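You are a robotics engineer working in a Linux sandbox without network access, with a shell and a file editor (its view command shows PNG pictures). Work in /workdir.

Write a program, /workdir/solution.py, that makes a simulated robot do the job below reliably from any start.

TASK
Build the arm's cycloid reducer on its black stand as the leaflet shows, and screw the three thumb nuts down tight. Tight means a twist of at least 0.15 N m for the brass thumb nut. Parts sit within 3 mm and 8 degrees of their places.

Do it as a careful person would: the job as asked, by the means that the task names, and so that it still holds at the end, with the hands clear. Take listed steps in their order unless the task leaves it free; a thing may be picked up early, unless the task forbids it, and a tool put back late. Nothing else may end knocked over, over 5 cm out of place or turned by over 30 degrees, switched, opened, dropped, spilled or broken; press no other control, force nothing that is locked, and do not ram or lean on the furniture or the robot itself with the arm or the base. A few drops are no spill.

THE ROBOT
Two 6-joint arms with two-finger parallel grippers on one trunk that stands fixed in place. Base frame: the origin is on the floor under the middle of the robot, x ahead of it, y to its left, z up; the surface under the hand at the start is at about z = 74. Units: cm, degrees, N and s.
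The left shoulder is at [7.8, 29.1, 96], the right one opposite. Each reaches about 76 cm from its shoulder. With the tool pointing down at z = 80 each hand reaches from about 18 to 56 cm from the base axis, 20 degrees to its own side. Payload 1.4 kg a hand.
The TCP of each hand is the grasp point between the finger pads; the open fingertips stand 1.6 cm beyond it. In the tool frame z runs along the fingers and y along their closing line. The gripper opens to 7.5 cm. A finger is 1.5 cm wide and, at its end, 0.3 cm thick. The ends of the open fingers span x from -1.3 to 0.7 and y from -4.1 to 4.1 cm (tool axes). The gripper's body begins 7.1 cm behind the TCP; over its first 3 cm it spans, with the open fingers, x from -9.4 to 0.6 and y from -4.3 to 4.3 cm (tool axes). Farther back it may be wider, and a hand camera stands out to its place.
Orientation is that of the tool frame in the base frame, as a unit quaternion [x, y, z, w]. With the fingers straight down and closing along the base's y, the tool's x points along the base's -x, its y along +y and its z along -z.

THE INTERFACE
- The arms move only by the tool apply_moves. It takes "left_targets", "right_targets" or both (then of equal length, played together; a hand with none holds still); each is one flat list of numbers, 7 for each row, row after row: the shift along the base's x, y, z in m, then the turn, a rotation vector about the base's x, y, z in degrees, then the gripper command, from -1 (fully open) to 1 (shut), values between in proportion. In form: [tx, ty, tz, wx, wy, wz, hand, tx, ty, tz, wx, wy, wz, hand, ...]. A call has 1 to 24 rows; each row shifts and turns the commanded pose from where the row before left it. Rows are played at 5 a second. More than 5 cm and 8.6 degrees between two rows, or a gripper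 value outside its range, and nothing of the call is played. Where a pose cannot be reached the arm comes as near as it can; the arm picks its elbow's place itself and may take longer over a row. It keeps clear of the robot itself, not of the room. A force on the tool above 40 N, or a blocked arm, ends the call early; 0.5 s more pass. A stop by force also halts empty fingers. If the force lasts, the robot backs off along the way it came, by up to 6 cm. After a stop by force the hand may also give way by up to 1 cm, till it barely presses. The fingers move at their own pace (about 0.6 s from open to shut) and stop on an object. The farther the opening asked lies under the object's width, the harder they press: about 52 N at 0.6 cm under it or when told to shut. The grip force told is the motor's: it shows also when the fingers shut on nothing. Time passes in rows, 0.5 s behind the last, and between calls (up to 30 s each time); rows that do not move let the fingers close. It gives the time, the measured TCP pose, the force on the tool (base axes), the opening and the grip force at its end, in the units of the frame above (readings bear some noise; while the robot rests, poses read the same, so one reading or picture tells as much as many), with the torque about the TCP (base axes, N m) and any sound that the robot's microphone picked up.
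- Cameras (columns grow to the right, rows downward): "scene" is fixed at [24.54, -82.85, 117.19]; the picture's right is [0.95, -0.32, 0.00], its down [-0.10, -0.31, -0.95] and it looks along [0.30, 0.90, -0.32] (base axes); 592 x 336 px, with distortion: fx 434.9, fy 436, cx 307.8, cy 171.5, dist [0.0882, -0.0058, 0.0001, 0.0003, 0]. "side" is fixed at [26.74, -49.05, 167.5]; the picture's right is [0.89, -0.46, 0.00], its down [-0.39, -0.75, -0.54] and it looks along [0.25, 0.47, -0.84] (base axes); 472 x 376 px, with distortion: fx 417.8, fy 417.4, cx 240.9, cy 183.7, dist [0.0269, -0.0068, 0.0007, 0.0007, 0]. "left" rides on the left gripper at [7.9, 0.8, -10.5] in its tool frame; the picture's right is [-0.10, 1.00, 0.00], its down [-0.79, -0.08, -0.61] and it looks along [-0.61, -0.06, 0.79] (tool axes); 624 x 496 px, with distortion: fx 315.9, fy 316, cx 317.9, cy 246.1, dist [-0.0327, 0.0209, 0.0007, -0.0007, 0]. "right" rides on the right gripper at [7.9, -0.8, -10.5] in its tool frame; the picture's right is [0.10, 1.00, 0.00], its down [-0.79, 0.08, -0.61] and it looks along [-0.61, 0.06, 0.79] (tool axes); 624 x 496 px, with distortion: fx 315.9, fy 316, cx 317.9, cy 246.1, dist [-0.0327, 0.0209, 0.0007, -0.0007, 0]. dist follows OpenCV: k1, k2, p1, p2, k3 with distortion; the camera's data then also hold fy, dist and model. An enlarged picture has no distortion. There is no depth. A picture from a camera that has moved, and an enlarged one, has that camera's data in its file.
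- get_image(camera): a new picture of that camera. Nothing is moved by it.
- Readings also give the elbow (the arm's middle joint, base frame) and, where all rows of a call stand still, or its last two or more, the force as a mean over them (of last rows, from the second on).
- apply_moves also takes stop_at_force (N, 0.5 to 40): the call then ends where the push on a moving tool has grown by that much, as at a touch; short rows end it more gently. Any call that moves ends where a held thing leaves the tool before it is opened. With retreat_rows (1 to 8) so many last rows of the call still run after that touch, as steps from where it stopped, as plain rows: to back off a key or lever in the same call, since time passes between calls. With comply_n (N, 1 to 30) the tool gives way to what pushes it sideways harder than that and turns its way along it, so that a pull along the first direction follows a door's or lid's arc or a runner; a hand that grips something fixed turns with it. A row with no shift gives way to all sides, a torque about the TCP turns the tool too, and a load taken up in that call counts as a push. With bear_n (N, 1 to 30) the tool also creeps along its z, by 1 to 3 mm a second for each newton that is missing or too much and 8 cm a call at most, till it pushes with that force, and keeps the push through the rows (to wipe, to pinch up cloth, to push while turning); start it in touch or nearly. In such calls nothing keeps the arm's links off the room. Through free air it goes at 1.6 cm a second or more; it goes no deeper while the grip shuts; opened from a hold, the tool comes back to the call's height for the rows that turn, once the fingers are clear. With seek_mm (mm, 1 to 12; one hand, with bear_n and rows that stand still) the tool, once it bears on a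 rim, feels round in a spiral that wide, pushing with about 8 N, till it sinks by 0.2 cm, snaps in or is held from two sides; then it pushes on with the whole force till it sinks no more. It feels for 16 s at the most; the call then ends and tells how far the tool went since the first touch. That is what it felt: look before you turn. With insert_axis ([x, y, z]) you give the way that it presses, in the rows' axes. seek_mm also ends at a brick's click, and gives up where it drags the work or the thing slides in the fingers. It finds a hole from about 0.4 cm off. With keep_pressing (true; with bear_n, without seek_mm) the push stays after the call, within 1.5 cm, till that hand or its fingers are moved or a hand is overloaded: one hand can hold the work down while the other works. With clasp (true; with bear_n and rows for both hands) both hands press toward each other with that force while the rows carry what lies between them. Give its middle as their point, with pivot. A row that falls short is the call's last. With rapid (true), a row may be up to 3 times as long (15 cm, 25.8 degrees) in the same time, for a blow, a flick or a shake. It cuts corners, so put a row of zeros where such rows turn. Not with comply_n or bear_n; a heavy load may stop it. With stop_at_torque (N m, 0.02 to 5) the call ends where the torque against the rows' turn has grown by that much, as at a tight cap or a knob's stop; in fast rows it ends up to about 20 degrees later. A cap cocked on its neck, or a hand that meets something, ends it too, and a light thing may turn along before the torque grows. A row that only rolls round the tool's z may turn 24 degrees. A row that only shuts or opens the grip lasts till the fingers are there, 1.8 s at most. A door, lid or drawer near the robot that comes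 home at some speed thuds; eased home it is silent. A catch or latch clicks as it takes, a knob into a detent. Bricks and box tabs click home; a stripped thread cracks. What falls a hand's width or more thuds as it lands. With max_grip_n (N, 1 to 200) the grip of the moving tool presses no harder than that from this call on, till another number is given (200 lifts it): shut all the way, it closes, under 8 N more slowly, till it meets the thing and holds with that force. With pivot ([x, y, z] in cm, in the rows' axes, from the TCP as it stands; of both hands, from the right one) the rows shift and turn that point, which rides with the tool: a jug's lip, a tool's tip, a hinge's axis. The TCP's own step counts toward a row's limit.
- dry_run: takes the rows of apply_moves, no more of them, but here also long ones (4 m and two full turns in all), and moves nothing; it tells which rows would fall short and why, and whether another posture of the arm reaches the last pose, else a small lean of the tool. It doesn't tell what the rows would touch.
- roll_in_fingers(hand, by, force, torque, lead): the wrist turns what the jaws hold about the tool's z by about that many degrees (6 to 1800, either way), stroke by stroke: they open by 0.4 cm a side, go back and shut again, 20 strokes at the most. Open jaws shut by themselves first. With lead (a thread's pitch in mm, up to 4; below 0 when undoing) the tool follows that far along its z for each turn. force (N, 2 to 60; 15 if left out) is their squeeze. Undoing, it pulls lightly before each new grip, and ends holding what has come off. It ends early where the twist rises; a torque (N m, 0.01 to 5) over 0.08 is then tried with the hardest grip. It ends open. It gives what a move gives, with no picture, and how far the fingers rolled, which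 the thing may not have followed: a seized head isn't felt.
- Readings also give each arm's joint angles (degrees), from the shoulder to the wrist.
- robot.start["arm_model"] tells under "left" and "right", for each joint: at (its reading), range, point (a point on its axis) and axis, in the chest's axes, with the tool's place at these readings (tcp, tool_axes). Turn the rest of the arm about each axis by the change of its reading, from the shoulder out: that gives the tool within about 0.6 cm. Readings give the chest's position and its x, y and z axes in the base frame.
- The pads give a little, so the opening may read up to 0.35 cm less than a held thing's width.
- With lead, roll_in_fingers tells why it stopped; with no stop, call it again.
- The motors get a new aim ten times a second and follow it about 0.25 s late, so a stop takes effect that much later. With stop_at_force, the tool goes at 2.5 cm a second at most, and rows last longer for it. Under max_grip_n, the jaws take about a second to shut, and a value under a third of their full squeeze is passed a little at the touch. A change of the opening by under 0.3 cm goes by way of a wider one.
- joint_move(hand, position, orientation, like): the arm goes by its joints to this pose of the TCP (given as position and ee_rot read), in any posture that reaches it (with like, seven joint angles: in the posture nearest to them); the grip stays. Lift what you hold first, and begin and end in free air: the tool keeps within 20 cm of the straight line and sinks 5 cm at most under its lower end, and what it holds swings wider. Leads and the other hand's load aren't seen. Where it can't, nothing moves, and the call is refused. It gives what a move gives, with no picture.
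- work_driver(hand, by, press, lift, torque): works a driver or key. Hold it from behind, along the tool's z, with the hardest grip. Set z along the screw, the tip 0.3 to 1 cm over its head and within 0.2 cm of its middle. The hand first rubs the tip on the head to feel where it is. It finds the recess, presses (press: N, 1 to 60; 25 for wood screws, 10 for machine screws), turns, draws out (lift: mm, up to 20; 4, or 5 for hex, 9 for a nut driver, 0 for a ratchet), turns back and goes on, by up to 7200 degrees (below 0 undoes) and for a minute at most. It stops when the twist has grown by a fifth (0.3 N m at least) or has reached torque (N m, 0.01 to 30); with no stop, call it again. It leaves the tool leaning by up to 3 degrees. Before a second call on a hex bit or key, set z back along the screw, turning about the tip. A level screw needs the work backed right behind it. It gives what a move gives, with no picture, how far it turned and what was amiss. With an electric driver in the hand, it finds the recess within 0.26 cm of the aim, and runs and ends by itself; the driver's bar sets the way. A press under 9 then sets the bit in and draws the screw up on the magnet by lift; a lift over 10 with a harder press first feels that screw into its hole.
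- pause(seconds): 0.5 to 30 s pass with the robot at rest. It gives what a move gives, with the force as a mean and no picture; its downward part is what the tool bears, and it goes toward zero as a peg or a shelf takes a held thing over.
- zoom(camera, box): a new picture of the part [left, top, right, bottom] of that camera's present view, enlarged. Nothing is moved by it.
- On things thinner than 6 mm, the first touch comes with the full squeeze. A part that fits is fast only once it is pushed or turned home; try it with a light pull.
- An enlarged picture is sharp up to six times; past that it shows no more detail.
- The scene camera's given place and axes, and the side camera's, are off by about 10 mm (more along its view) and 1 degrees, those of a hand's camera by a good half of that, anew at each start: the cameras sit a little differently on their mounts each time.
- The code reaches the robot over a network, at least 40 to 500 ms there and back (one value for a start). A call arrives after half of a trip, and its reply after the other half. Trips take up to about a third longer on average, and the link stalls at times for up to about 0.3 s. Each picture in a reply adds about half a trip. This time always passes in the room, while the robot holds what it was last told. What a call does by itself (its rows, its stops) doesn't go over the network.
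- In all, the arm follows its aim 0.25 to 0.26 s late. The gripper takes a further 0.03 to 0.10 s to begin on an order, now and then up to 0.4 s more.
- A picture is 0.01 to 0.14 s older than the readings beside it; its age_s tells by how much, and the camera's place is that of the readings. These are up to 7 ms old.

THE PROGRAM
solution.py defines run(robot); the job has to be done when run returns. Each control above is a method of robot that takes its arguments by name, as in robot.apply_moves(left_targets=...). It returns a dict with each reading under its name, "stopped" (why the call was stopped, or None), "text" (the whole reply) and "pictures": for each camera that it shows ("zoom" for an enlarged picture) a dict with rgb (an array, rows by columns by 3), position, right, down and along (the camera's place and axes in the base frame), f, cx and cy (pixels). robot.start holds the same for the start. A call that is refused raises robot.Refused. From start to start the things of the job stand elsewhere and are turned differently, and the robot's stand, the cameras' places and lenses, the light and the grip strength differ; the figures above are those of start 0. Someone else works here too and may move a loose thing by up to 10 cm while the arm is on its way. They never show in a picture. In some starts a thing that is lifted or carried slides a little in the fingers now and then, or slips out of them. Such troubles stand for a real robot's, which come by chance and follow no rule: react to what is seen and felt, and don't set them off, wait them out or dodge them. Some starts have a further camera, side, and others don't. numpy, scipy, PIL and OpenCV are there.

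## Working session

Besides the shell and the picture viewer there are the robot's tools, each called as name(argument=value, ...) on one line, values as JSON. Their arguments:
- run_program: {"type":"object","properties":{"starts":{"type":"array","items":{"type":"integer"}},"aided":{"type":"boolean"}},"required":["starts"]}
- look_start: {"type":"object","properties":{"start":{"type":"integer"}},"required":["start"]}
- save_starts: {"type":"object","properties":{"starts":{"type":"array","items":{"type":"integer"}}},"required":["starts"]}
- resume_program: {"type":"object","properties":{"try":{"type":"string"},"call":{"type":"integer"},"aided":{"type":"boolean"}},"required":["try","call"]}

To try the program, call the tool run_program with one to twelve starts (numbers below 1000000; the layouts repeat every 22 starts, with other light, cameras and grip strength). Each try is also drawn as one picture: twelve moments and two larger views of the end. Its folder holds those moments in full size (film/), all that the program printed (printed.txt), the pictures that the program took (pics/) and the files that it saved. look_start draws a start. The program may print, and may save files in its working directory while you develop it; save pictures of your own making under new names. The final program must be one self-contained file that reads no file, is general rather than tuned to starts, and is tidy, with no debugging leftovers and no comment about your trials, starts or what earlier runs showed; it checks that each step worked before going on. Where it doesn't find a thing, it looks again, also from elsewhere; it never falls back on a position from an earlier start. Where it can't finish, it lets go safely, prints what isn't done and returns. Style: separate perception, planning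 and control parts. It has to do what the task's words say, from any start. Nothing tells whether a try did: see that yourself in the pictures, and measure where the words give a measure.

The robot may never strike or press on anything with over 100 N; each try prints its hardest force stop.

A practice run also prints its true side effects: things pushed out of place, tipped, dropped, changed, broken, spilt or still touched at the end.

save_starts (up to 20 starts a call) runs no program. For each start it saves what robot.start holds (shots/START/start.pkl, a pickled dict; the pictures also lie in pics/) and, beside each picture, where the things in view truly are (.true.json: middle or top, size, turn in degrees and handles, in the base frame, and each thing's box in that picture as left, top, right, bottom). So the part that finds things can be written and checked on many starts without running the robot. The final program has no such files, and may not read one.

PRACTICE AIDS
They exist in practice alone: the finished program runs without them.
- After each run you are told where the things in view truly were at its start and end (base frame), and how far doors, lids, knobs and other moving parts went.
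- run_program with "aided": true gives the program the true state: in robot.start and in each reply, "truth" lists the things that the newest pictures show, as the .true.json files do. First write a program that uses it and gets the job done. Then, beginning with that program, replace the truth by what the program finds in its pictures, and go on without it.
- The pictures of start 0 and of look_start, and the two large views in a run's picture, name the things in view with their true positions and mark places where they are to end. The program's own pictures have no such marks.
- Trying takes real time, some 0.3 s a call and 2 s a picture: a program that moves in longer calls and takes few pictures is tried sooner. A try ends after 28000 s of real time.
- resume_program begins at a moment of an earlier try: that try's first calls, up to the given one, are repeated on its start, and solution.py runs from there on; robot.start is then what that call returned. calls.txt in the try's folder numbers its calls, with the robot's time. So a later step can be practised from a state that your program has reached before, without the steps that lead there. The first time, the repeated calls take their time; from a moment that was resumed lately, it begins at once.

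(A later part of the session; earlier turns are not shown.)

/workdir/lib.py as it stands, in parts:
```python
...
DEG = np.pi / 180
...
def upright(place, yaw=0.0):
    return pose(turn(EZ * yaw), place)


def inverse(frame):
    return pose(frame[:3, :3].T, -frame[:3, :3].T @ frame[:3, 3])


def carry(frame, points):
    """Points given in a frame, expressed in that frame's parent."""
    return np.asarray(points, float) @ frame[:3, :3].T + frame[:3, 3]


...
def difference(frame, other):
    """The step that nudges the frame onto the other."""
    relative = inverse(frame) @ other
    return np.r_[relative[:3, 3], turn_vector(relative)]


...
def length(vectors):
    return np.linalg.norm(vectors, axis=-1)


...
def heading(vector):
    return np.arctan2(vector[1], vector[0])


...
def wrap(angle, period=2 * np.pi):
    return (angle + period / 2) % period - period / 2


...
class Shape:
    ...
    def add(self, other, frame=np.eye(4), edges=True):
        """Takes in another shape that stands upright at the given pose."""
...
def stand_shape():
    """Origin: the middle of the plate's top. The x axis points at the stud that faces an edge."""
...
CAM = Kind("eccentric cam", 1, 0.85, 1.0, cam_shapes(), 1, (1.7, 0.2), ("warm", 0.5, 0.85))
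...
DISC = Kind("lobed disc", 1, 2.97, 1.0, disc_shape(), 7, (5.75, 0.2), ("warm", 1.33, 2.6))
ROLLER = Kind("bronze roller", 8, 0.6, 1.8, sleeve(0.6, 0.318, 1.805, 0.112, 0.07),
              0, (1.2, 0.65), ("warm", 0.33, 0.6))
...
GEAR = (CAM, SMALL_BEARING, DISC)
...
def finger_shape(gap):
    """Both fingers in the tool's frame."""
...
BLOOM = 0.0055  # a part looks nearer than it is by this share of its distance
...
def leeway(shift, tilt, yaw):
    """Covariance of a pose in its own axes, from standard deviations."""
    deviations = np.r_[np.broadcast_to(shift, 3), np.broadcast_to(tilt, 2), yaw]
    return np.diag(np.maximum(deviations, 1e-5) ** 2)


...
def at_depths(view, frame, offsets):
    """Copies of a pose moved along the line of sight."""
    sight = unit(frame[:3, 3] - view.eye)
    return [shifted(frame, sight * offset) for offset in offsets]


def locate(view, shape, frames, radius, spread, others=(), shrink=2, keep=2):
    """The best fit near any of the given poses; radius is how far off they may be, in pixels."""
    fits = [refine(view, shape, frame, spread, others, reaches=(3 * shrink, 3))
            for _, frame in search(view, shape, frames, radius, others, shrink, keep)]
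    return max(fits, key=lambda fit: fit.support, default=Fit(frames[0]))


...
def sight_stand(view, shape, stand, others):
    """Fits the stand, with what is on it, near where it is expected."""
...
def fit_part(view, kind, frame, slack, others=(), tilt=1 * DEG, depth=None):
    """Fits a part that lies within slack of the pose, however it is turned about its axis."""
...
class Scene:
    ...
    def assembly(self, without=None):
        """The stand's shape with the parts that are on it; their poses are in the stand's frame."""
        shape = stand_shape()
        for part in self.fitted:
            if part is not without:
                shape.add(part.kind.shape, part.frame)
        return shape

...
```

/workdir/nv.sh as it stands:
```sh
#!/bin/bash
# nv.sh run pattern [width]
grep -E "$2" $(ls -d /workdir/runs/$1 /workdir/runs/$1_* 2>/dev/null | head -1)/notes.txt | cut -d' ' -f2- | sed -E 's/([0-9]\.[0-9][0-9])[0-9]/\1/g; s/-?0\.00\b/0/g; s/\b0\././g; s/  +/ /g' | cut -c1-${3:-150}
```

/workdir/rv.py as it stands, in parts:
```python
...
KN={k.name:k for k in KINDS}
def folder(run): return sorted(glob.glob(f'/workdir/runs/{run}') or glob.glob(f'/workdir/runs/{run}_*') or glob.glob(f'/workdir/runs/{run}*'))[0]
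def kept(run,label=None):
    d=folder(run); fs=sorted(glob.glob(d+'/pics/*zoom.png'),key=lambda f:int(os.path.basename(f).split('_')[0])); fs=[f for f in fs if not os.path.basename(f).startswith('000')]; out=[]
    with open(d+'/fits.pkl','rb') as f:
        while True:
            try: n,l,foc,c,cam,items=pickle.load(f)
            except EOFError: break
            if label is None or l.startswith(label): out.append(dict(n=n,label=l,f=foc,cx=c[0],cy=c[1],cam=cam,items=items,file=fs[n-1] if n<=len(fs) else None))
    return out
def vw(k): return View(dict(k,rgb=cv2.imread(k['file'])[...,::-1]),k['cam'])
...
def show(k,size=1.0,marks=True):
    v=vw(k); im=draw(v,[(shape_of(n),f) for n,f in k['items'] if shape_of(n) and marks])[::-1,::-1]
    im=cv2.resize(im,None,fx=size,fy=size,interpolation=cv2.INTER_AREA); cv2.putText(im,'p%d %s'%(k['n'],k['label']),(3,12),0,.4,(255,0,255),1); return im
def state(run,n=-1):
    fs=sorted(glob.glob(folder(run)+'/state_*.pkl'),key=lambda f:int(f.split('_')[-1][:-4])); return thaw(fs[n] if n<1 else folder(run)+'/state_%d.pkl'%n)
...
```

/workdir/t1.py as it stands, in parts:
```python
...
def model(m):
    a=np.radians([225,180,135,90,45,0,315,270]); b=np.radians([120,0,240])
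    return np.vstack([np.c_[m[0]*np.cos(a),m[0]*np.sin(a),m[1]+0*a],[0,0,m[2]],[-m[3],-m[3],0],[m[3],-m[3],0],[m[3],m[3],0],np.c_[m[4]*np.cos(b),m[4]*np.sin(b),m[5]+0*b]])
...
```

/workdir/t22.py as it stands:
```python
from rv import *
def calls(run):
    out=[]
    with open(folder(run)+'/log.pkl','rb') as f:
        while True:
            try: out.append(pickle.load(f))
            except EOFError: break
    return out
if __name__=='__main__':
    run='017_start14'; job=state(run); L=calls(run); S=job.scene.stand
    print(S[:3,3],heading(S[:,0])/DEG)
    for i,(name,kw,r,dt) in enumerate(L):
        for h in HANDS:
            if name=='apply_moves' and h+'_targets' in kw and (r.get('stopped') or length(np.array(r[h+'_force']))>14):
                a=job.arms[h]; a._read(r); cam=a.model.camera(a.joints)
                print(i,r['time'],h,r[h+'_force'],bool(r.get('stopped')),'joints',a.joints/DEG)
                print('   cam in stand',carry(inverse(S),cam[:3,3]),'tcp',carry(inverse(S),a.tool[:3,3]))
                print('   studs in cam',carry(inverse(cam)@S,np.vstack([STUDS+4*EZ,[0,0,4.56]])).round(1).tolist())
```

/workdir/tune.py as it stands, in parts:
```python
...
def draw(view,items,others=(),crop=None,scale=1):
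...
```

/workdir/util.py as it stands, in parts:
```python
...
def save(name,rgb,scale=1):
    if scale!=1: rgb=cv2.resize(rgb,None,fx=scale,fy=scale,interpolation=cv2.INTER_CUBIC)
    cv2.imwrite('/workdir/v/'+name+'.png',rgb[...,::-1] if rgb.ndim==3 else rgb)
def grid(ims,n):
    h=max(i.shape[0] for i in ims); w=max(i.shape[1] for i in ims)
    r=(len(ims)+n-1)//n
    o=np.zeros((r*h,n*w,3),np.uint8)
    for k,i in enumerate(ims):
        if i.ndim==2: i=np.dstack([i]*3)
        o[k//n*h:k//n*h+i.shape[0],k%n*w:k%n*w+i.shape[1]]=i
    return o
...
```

```bash
cd /workdir; grep -E 'SETBACK the stand' runs/017_start14/notes.txt | cut -c1-60; ./nv.sh 017_start14 ' p(14[2-8]|159|16[01]) ' 120 | grep sight; python - <<'E'
from t22 import *
import lib
run='017_start14'; ims=[]
for n,c in ((148,355),(161,395)):
    job=state(run,c); sc=job.scene; arm=job.arms['right']; k=[k for k in kept(run,'seat') if k['n']==n][0]; v=vw(k)
    oth=[arm.fingers,(ROLLER.shape,arm.held)]; A=sc.assembly()
    f=sight_stand(v,A,sc.stand,oth); print(f.support,difference(sc.stand,f.frame)*[1,1,1,57,57,57]); ims.append(draw(v,[(A,f.frame)],oth)[::-1,::-1])
    for ang in (1,2):
        f=locate(v,A,at_depths(v,sc.stand,np.arange(-.5,.6,.25)),45,leeway(.5,ang*DEG,ang*DEG),oth,shrink=3); print(' ',f.support,difference(sc.stand,f.frame)*[1,1,1,57,57,57])
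    f=locate(v,stand_shape(),at_depths(v,sc.stand,np.arange(-.5,.6,.25)),45,leeway(.5,.3*DEG,.3*DEG),oth+[(p.kind.shape,sc.stand@p.frame) for p in sc.fitted],shrink=3); print('  bare',f.support,difference(sc.stand,f.frame)*[1,1,1,57,57,57])
save('a',grid(ims,2))
E
```

```text
c355 p148 t609 SETBACK the stand is not seen well
c395 p161 t671 SETBACK the stand is not seen well
c613 p229 t1025 SETBACK the stand is not seen well
c665 p239 t1121 SETBACK the stand is not seen well
p142 t595 sight .31 1937 (-.16 .10 -.01 .01 0 0) held .60 (0 0 -.05) (.37 .07 .11)
p143 t597 sight .36 1633 (.02 -.02 .12 0 0 0) held .71 (0 0 -.06) (.05 -.08 -.22)
p144 t599 sight .35 1749 (-.02 .05 .14 0 0 0) held .64 (-0 0 -.05) (.27 .02 .02)
p145 t600 sight .35 1837 (-.18 .25 0 0 0 0) held .63 (0 0 -.04) (.32 .02 .01)
p146 t603 sight .35 1670 (-.14 .22 .08 0 0 0) held .68 (-.01 .01 -.04) (-.03 -.10 -.24)
p147 t605 sight .35 1568 (-.16 .26 -.02 0 0 0) held .69 (0 0 -.08) (.11 -.03 -.11)
p148 t609 sight .28 1461 (-.27 .16 -.01 .01 .01 0) held .63 (0 0 -.06) (.02 -.09 -.22)
p159 t666 sight .35 1877 (-.11 .23 -.01 0 0 0) held .55 (-.01 0 -.03) (.32 -.04 -.18)
p160 t668 sight .35 1794 (-.15 .31 .02 0 0 0) held .57 (.01 0 -.05) (.23 .14 .39)
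p161 t671 sight .24 1827 (-.27 .13 .07 0 .01 0) held .55 (.01 0 -.06) (.20 .16 .44)
0.28296353329551516 [-0.277  0.162 -0.019  0.899  1.005 -0.1  ]
  0.2876652389044685 [-0.282  0.162 -0.018  0.967  1.054 -0.099]
  0.2883539722776114 [-0.281  0.162 -0.019  0.974  1.059 -0.099]
  bare 0.6113656291264494 [-0.084  0.226 -0.055 -0.056 -0.099  0.207]
0.24768758990049597 [-0.27   0.134  0.075  0.299  0.704  0.102]
  0.2461667358710993 [-0.275  0.132  0.076  0.327  0.748  0.118]
  0.24586759181033246 [-0.275  0.132  0.077  0.329  0.751  0.118]
  bare 0.6180103144981054 [-0.067  0.274 -0.019 -0.03  -0.022  0.084]
```

View /workdir/v/a.png

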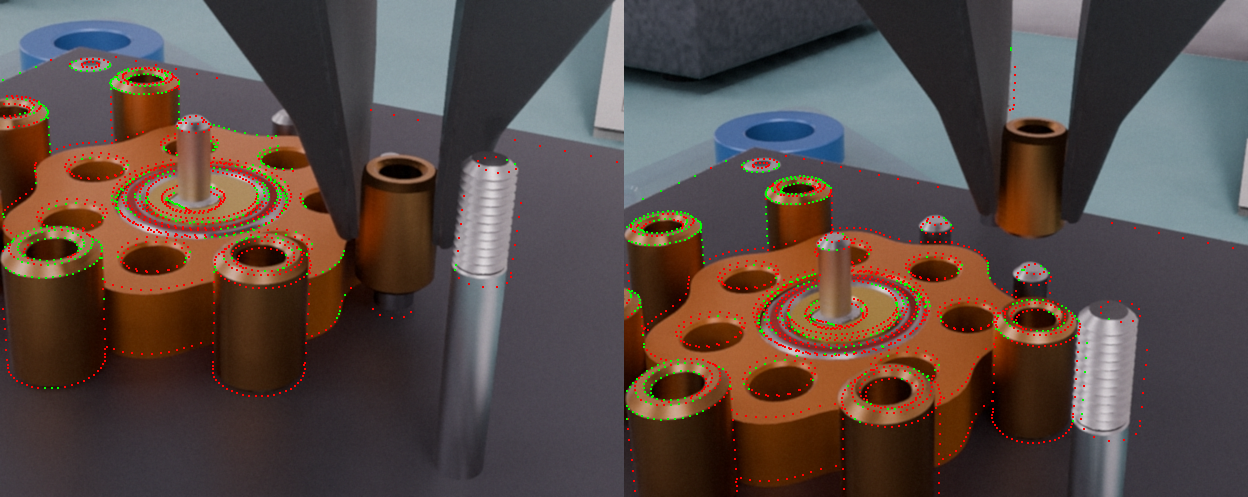

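```bash
cd /workdir; cat > t27.py <<'E'
from t22 import *
import lib
def rigid(sc,without=None):
    s=stand_shape()
    for p in sc.fitted:
        if p is not without: s.add(p.kind.shape,p.frame,edges=p.kind not in GEAR)
    return s
for run in sys.argv[1:]:
    K=kept(run,'fitted'); print(run)
    cs={int(l.split()[1][1:]):int(l.split()[0][1:]) for l in open(folder(run)+'/notes.txt') if 'checkpoint' in l}
    for k in K:
        if k['n'] not in cs or k['items'][1][0] not in ('eccentric cam','small red bearing','lobed disc','bronze roller'): continue
        job=state(run,cs[k['n']]); sc=job.scene; arm=job.arms[list(job.scout.working)[0]]; v=vw(k)
        fing=(finger_shape(KN[k['items'][1][0]].width+.7),k['cam']@inverse(arm.model.mount))
        f=sight_stand(v,rigid(sc),sc.stand,[fing]); S=f.frame; out=[]
        for kind in (CAM,DISC):
            P=[p for p in sc.fitted if p.kind is kind]
            if not P: continue
            g=fit_part(v,kind,S@upright((0,0,0)),.4,[fing,(rigid(sc,P[0]) if kind is DISC else stand_shape(),S)]+[(p.kind.shape,S@p.frame) for p in sc.fitted if p.kind is ROLLER],0,0); F=inverse(S)@g.frame
            e=carry(inverse(S),v.eye); c=F[:3,3]; c0=c+(c-e)*(0-c[2])/(c-e)[2]; cb=c+BLOOM*(c-e)
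            out.append((g.support,heading(F[:,0])/DEG,heading(c0)/DEG,length(c0),heading(cb)/DEG,length(cb[:2])))
        s='p%d %s stand %.2f cam %.2f marks %4.0f centre %4.0f (%.2f) / %4.0f (%.2f)'%(k['n'],k['items'][1][0][-4:],f.support,*out[0])
        if len(out)>1: s+=' disc %.2f centre %4.0f (%.2f) / %4.0f (%.2f)'%(out[1][0],*out[1][2:])+' mesh %5.1f %5.1f'%tuple(wrap(out[1][1]-180+a/7,360/7) for a in (out[0][1],out[1][2]))
        print(s)
E
python t27.py 017_start14 017_start0 017_start12
```

```text
017_start14
p63  cam stand 0.65 cam 0.86 marks  -93 centre -102 (0.18) /  -94 (0.20)
p70 ring stand 0.62 cam 0.49 marks  -94 centre -104 (0.19) /  -93 (0.20)
p77 disc stand 0.63 cam 0.47 marks  -95 centre -103 (0.22) /  -95 (0.20) disc 0.72 centre  -98 (0.22) /  -76 (0.18) mesh  -1.9  -2.3
p85 ller stand 0.63 cam 0.32 marks -137 centre -136 (0.16) /  160 (0.62) disc 0.77 centre -100 (0.25) /  -84 (0.30) mesh  -7.8  -2.4
p113 ller stand 0.64 cam 0.57 marks  -94 centre  -99 (0.20) /  -92 (0.23) disc 0.80 centre  -98 (0.25) /  -82 (0.34) mesh  -1.6  -2.1
p124 ller stand 0.64 cam 0.52 marks  -96 centre  -99 (0.21) /  -87 (0.23) disc 0.74 centre  -98 (0.25) /  -80 (0.30) mesh  -2.0  -2.2
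p131 ller stand 0.55 cam 0.47 marks  -96 centre  -98 (0.21) /  -85 (0.17) disc 0.68 centre  -97 (0.24) /  -81 (0.19) mesh  -1.9  -2.1
p139 ller stand 0.52 cam 0.50 marks -108 centre  -91 (0.19) /  -33 (0.17) disc 0.67 centre  -77 (0.15) /  -23 (0.17) mesh  -5.1  -0.6
p156 ller stand 0.56 cam 0.62 marks  -96 centre  -88 (0.17) /  -54 (0.11) disc 0.70 centre  -64 (0.14) /    6 (0.16) mesh  -6.4  -1.8
p168 ller stand 0.47 cam 0.61 marks  -96 centre  -86 (0.17) /  -48 (0.11) disc 0.66 centre  -63 (0.14) /   -2 (0.14) mesh  -6.2  -1.5
p177 ller stand 0.62 cam 0.26 marks -111 centre -103 (0.17) / -137 (0.15) disc 0.77 centre  -61 (0.19) /  -53 (0.30) mesh  -9.8  -2.7
017_start0
p45  cam stand 0.70 cam 0.73 marks  -89 centre  -96 (0.19) /  -94 (0.20)
p51 ring stand 0.72 cam 0.51 marks  -93 centre -102 (0.19) / -101 (0.19)
p62 disc stand 0.75 cam 0.50 marks  -95 centre -105 (0.19) / -103 (0.19) disc 0.82 centre -111 (0.19) /  -88 (0.22) mesh  -0.1  -2.4
p70 ller stand 0.75 cam 0.35 marks  120 centre  -63 (0.52) /  -74 (0.32) disc 0.82 centre -110 (0.20) /  -90 (0.25) mesh -20.8  -2.3
p78 ller stand 0.73 cam 0.29 marks   53 centre  -42 (0.04) /  -93 (0.01) disc 0.79 centre -109 (0.20) /  -81 (0.26) mesh  21.0  -2.1
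p94 ller stand 0.72 cam 0.48 marks  -94 centre -103 (0.19) /  -98 (0.20) disc 0.80 centre -108 (0.20) /  -82 (0.24) mesh  -0.0  -2.0
p101 ller stand 0.69 cam 0.55 marks  -97 centre -102 (0.19) /  -97 (0.17) disc 0.75 centre -109 (0.19) /  -95 (0.14) mesh  -0.3  -2.0
p111 ller stand 0.66 cam 0.52 marks  -97 centre -100 (0.20) /  -98 (0.18) disc 0.77 centre -112 (0.24) / -106 (0.17) mesh   8.2   6.1
p119 ller stand 0.64 cam 0.49 marks  -98 centre -104 (0.19) / -102 (0.18) disc 0.80 centre -120 (0.17) / -117 (0.08) mesh   5.7   2.5
p129 ller stand 0.66 cam 0.33 marks  -99 centre    8 (0.49) /    8 (0.38) disc 0.80 centre  -69 (0.19) /  -41 (0.26) mesh  -6.8  -2.5
p138 ller stand 0.67 cam 0.36 marks  -36 centre  -44 (0.45) /  -60 (0.28) disc 0.76 centre  -74 (0.16) /  -54 (0.24) mesh   3.1  -2.3
017_start12
p51  cam stand 0.68 cam 0.79 marks  -87 centre  -84 (0.18) /  -80 (0.19)
p59 ring stand 0.69 cam 0.52 marks  -88 centre  -96 (0.20) /  -96 (0.20)
p68 disc stand 0.70 cam 0.51 marks  -90 centre  -99 (0.18) /  -97 (0.19) disc 0.75 centre -103 (0.19) /  -86 (0.21) mesh   0.8  -1.1
p74 ller stand 0.57 cam 0.35 marks   98 centre  -62 (0.63) /  -69 (0.45) disc 0.77 centre  -91 (0.30) /  -81 (0.37) mesh -21.2   3.2
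p84 ller stand 0.57 cam 0.48 marks  -90 centre  -97 (0.23) /  -91 (0.26) disc 0.75 centre  -98 (0.30) /  -86 (0.36) mesh   7.3   6.2
p92 ller stand 0.57 cam 0.51 marks  -91 centre  -98 (0.23) /  -93 (0.24) disc 0.72 centre  -98 (0.29) /  -88 (0.34) mesh   7.1   6.1
p102 ller stand 0.62 cam 0.30 marks  150 centre   16 (0.73) /  -18 (0.24) disc 0.77 centre  -64 (0.20) /  -36 (0.21) mesh  -1.5  19.2
p109 ller stand 0.58 cam 0.53 marks  -86 centre  -82 (0.18) /  -58 (0.16) disc 0.75 centre  -67 (0.14) /  -23 (0.15) mesh  15.4  18.1
```

```bash
cd /workdir; for s in 0 1 4 6 14 16 19; do echo == $s; ./nv.sh 017_start$s 'load output|gear' 110 | grep -B1 'load output' | grep -v '^--'; done; python - <<'E'
from rv import *
ims=[]
for run in ('017_start6','017_start16'):
    ks=[k for k in kept(run) if k['label'] in('load','inspect') and k['items'][0][0]=='output flange'][-4:]
    ims+=[show(dict(k,items=k['items'][:1]),.6) for k in ks]
save('a',grid(ims,4))
E
```

```text
== 0
p138 t608 gear .90 (.14 -.19 -.13) -53.68 -171.66 .66
p140 t620 load output flange .70 245 (0 .01 -.03) (.07 -.05 1.07)
== 1
p154 t754 gear .89 (.15 -.10 -.10) -34.42 -170.31 4.76
p156 t771 load output flange .65 246 (-.05 -.02 -.05) (-.21 -.07 -.40)
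== 4
p153 t762 gear .96 (.01 -.25 -.16) -87.14 -165.06 2.48
p155 t776 load output flange .77 246 (.04 .02 -.02) (5.70 .16 23.32)
== 6
p129 t681 gear .56 (.11 -.08 -.09) -36.48 -167.55 7.23
p131 t694 load output flange .60 252 (.18 .01 -.04) (-.11 .19 -.04)
p133 t718 load output flange .67 244 (-.07 0 0) (-2.74 -.28 -11.60)
== 14
p177 t774 gear .94 (.18 -.24 -.08) -53.58 -174.07 -1.73
p179 t785 load output flange .44 252 (-.01 0 .22) (-.15 .28 -.29)
p181 t807 load output flange .65 245 (-.14 -.03 -.01) (.88 -.14 -.32)
== 16
p138 t607 gear .93 (.13 -.28 -.14) -64.79 -171.06 -.31
p140 t618 load output flange .76 246 (-.03 0 .02) (3.63 .18 13.48)
p163 t724 load output flange .70 249 (0 0 0) (2.72 .06 9.07)
== 19
p137 t708 gear .88 (.08 -.16 -.12) -62.73 -170.72 .31
p139 t719 load output flange .72 244 (.01 0 0) (-.37 0 -.32)
```

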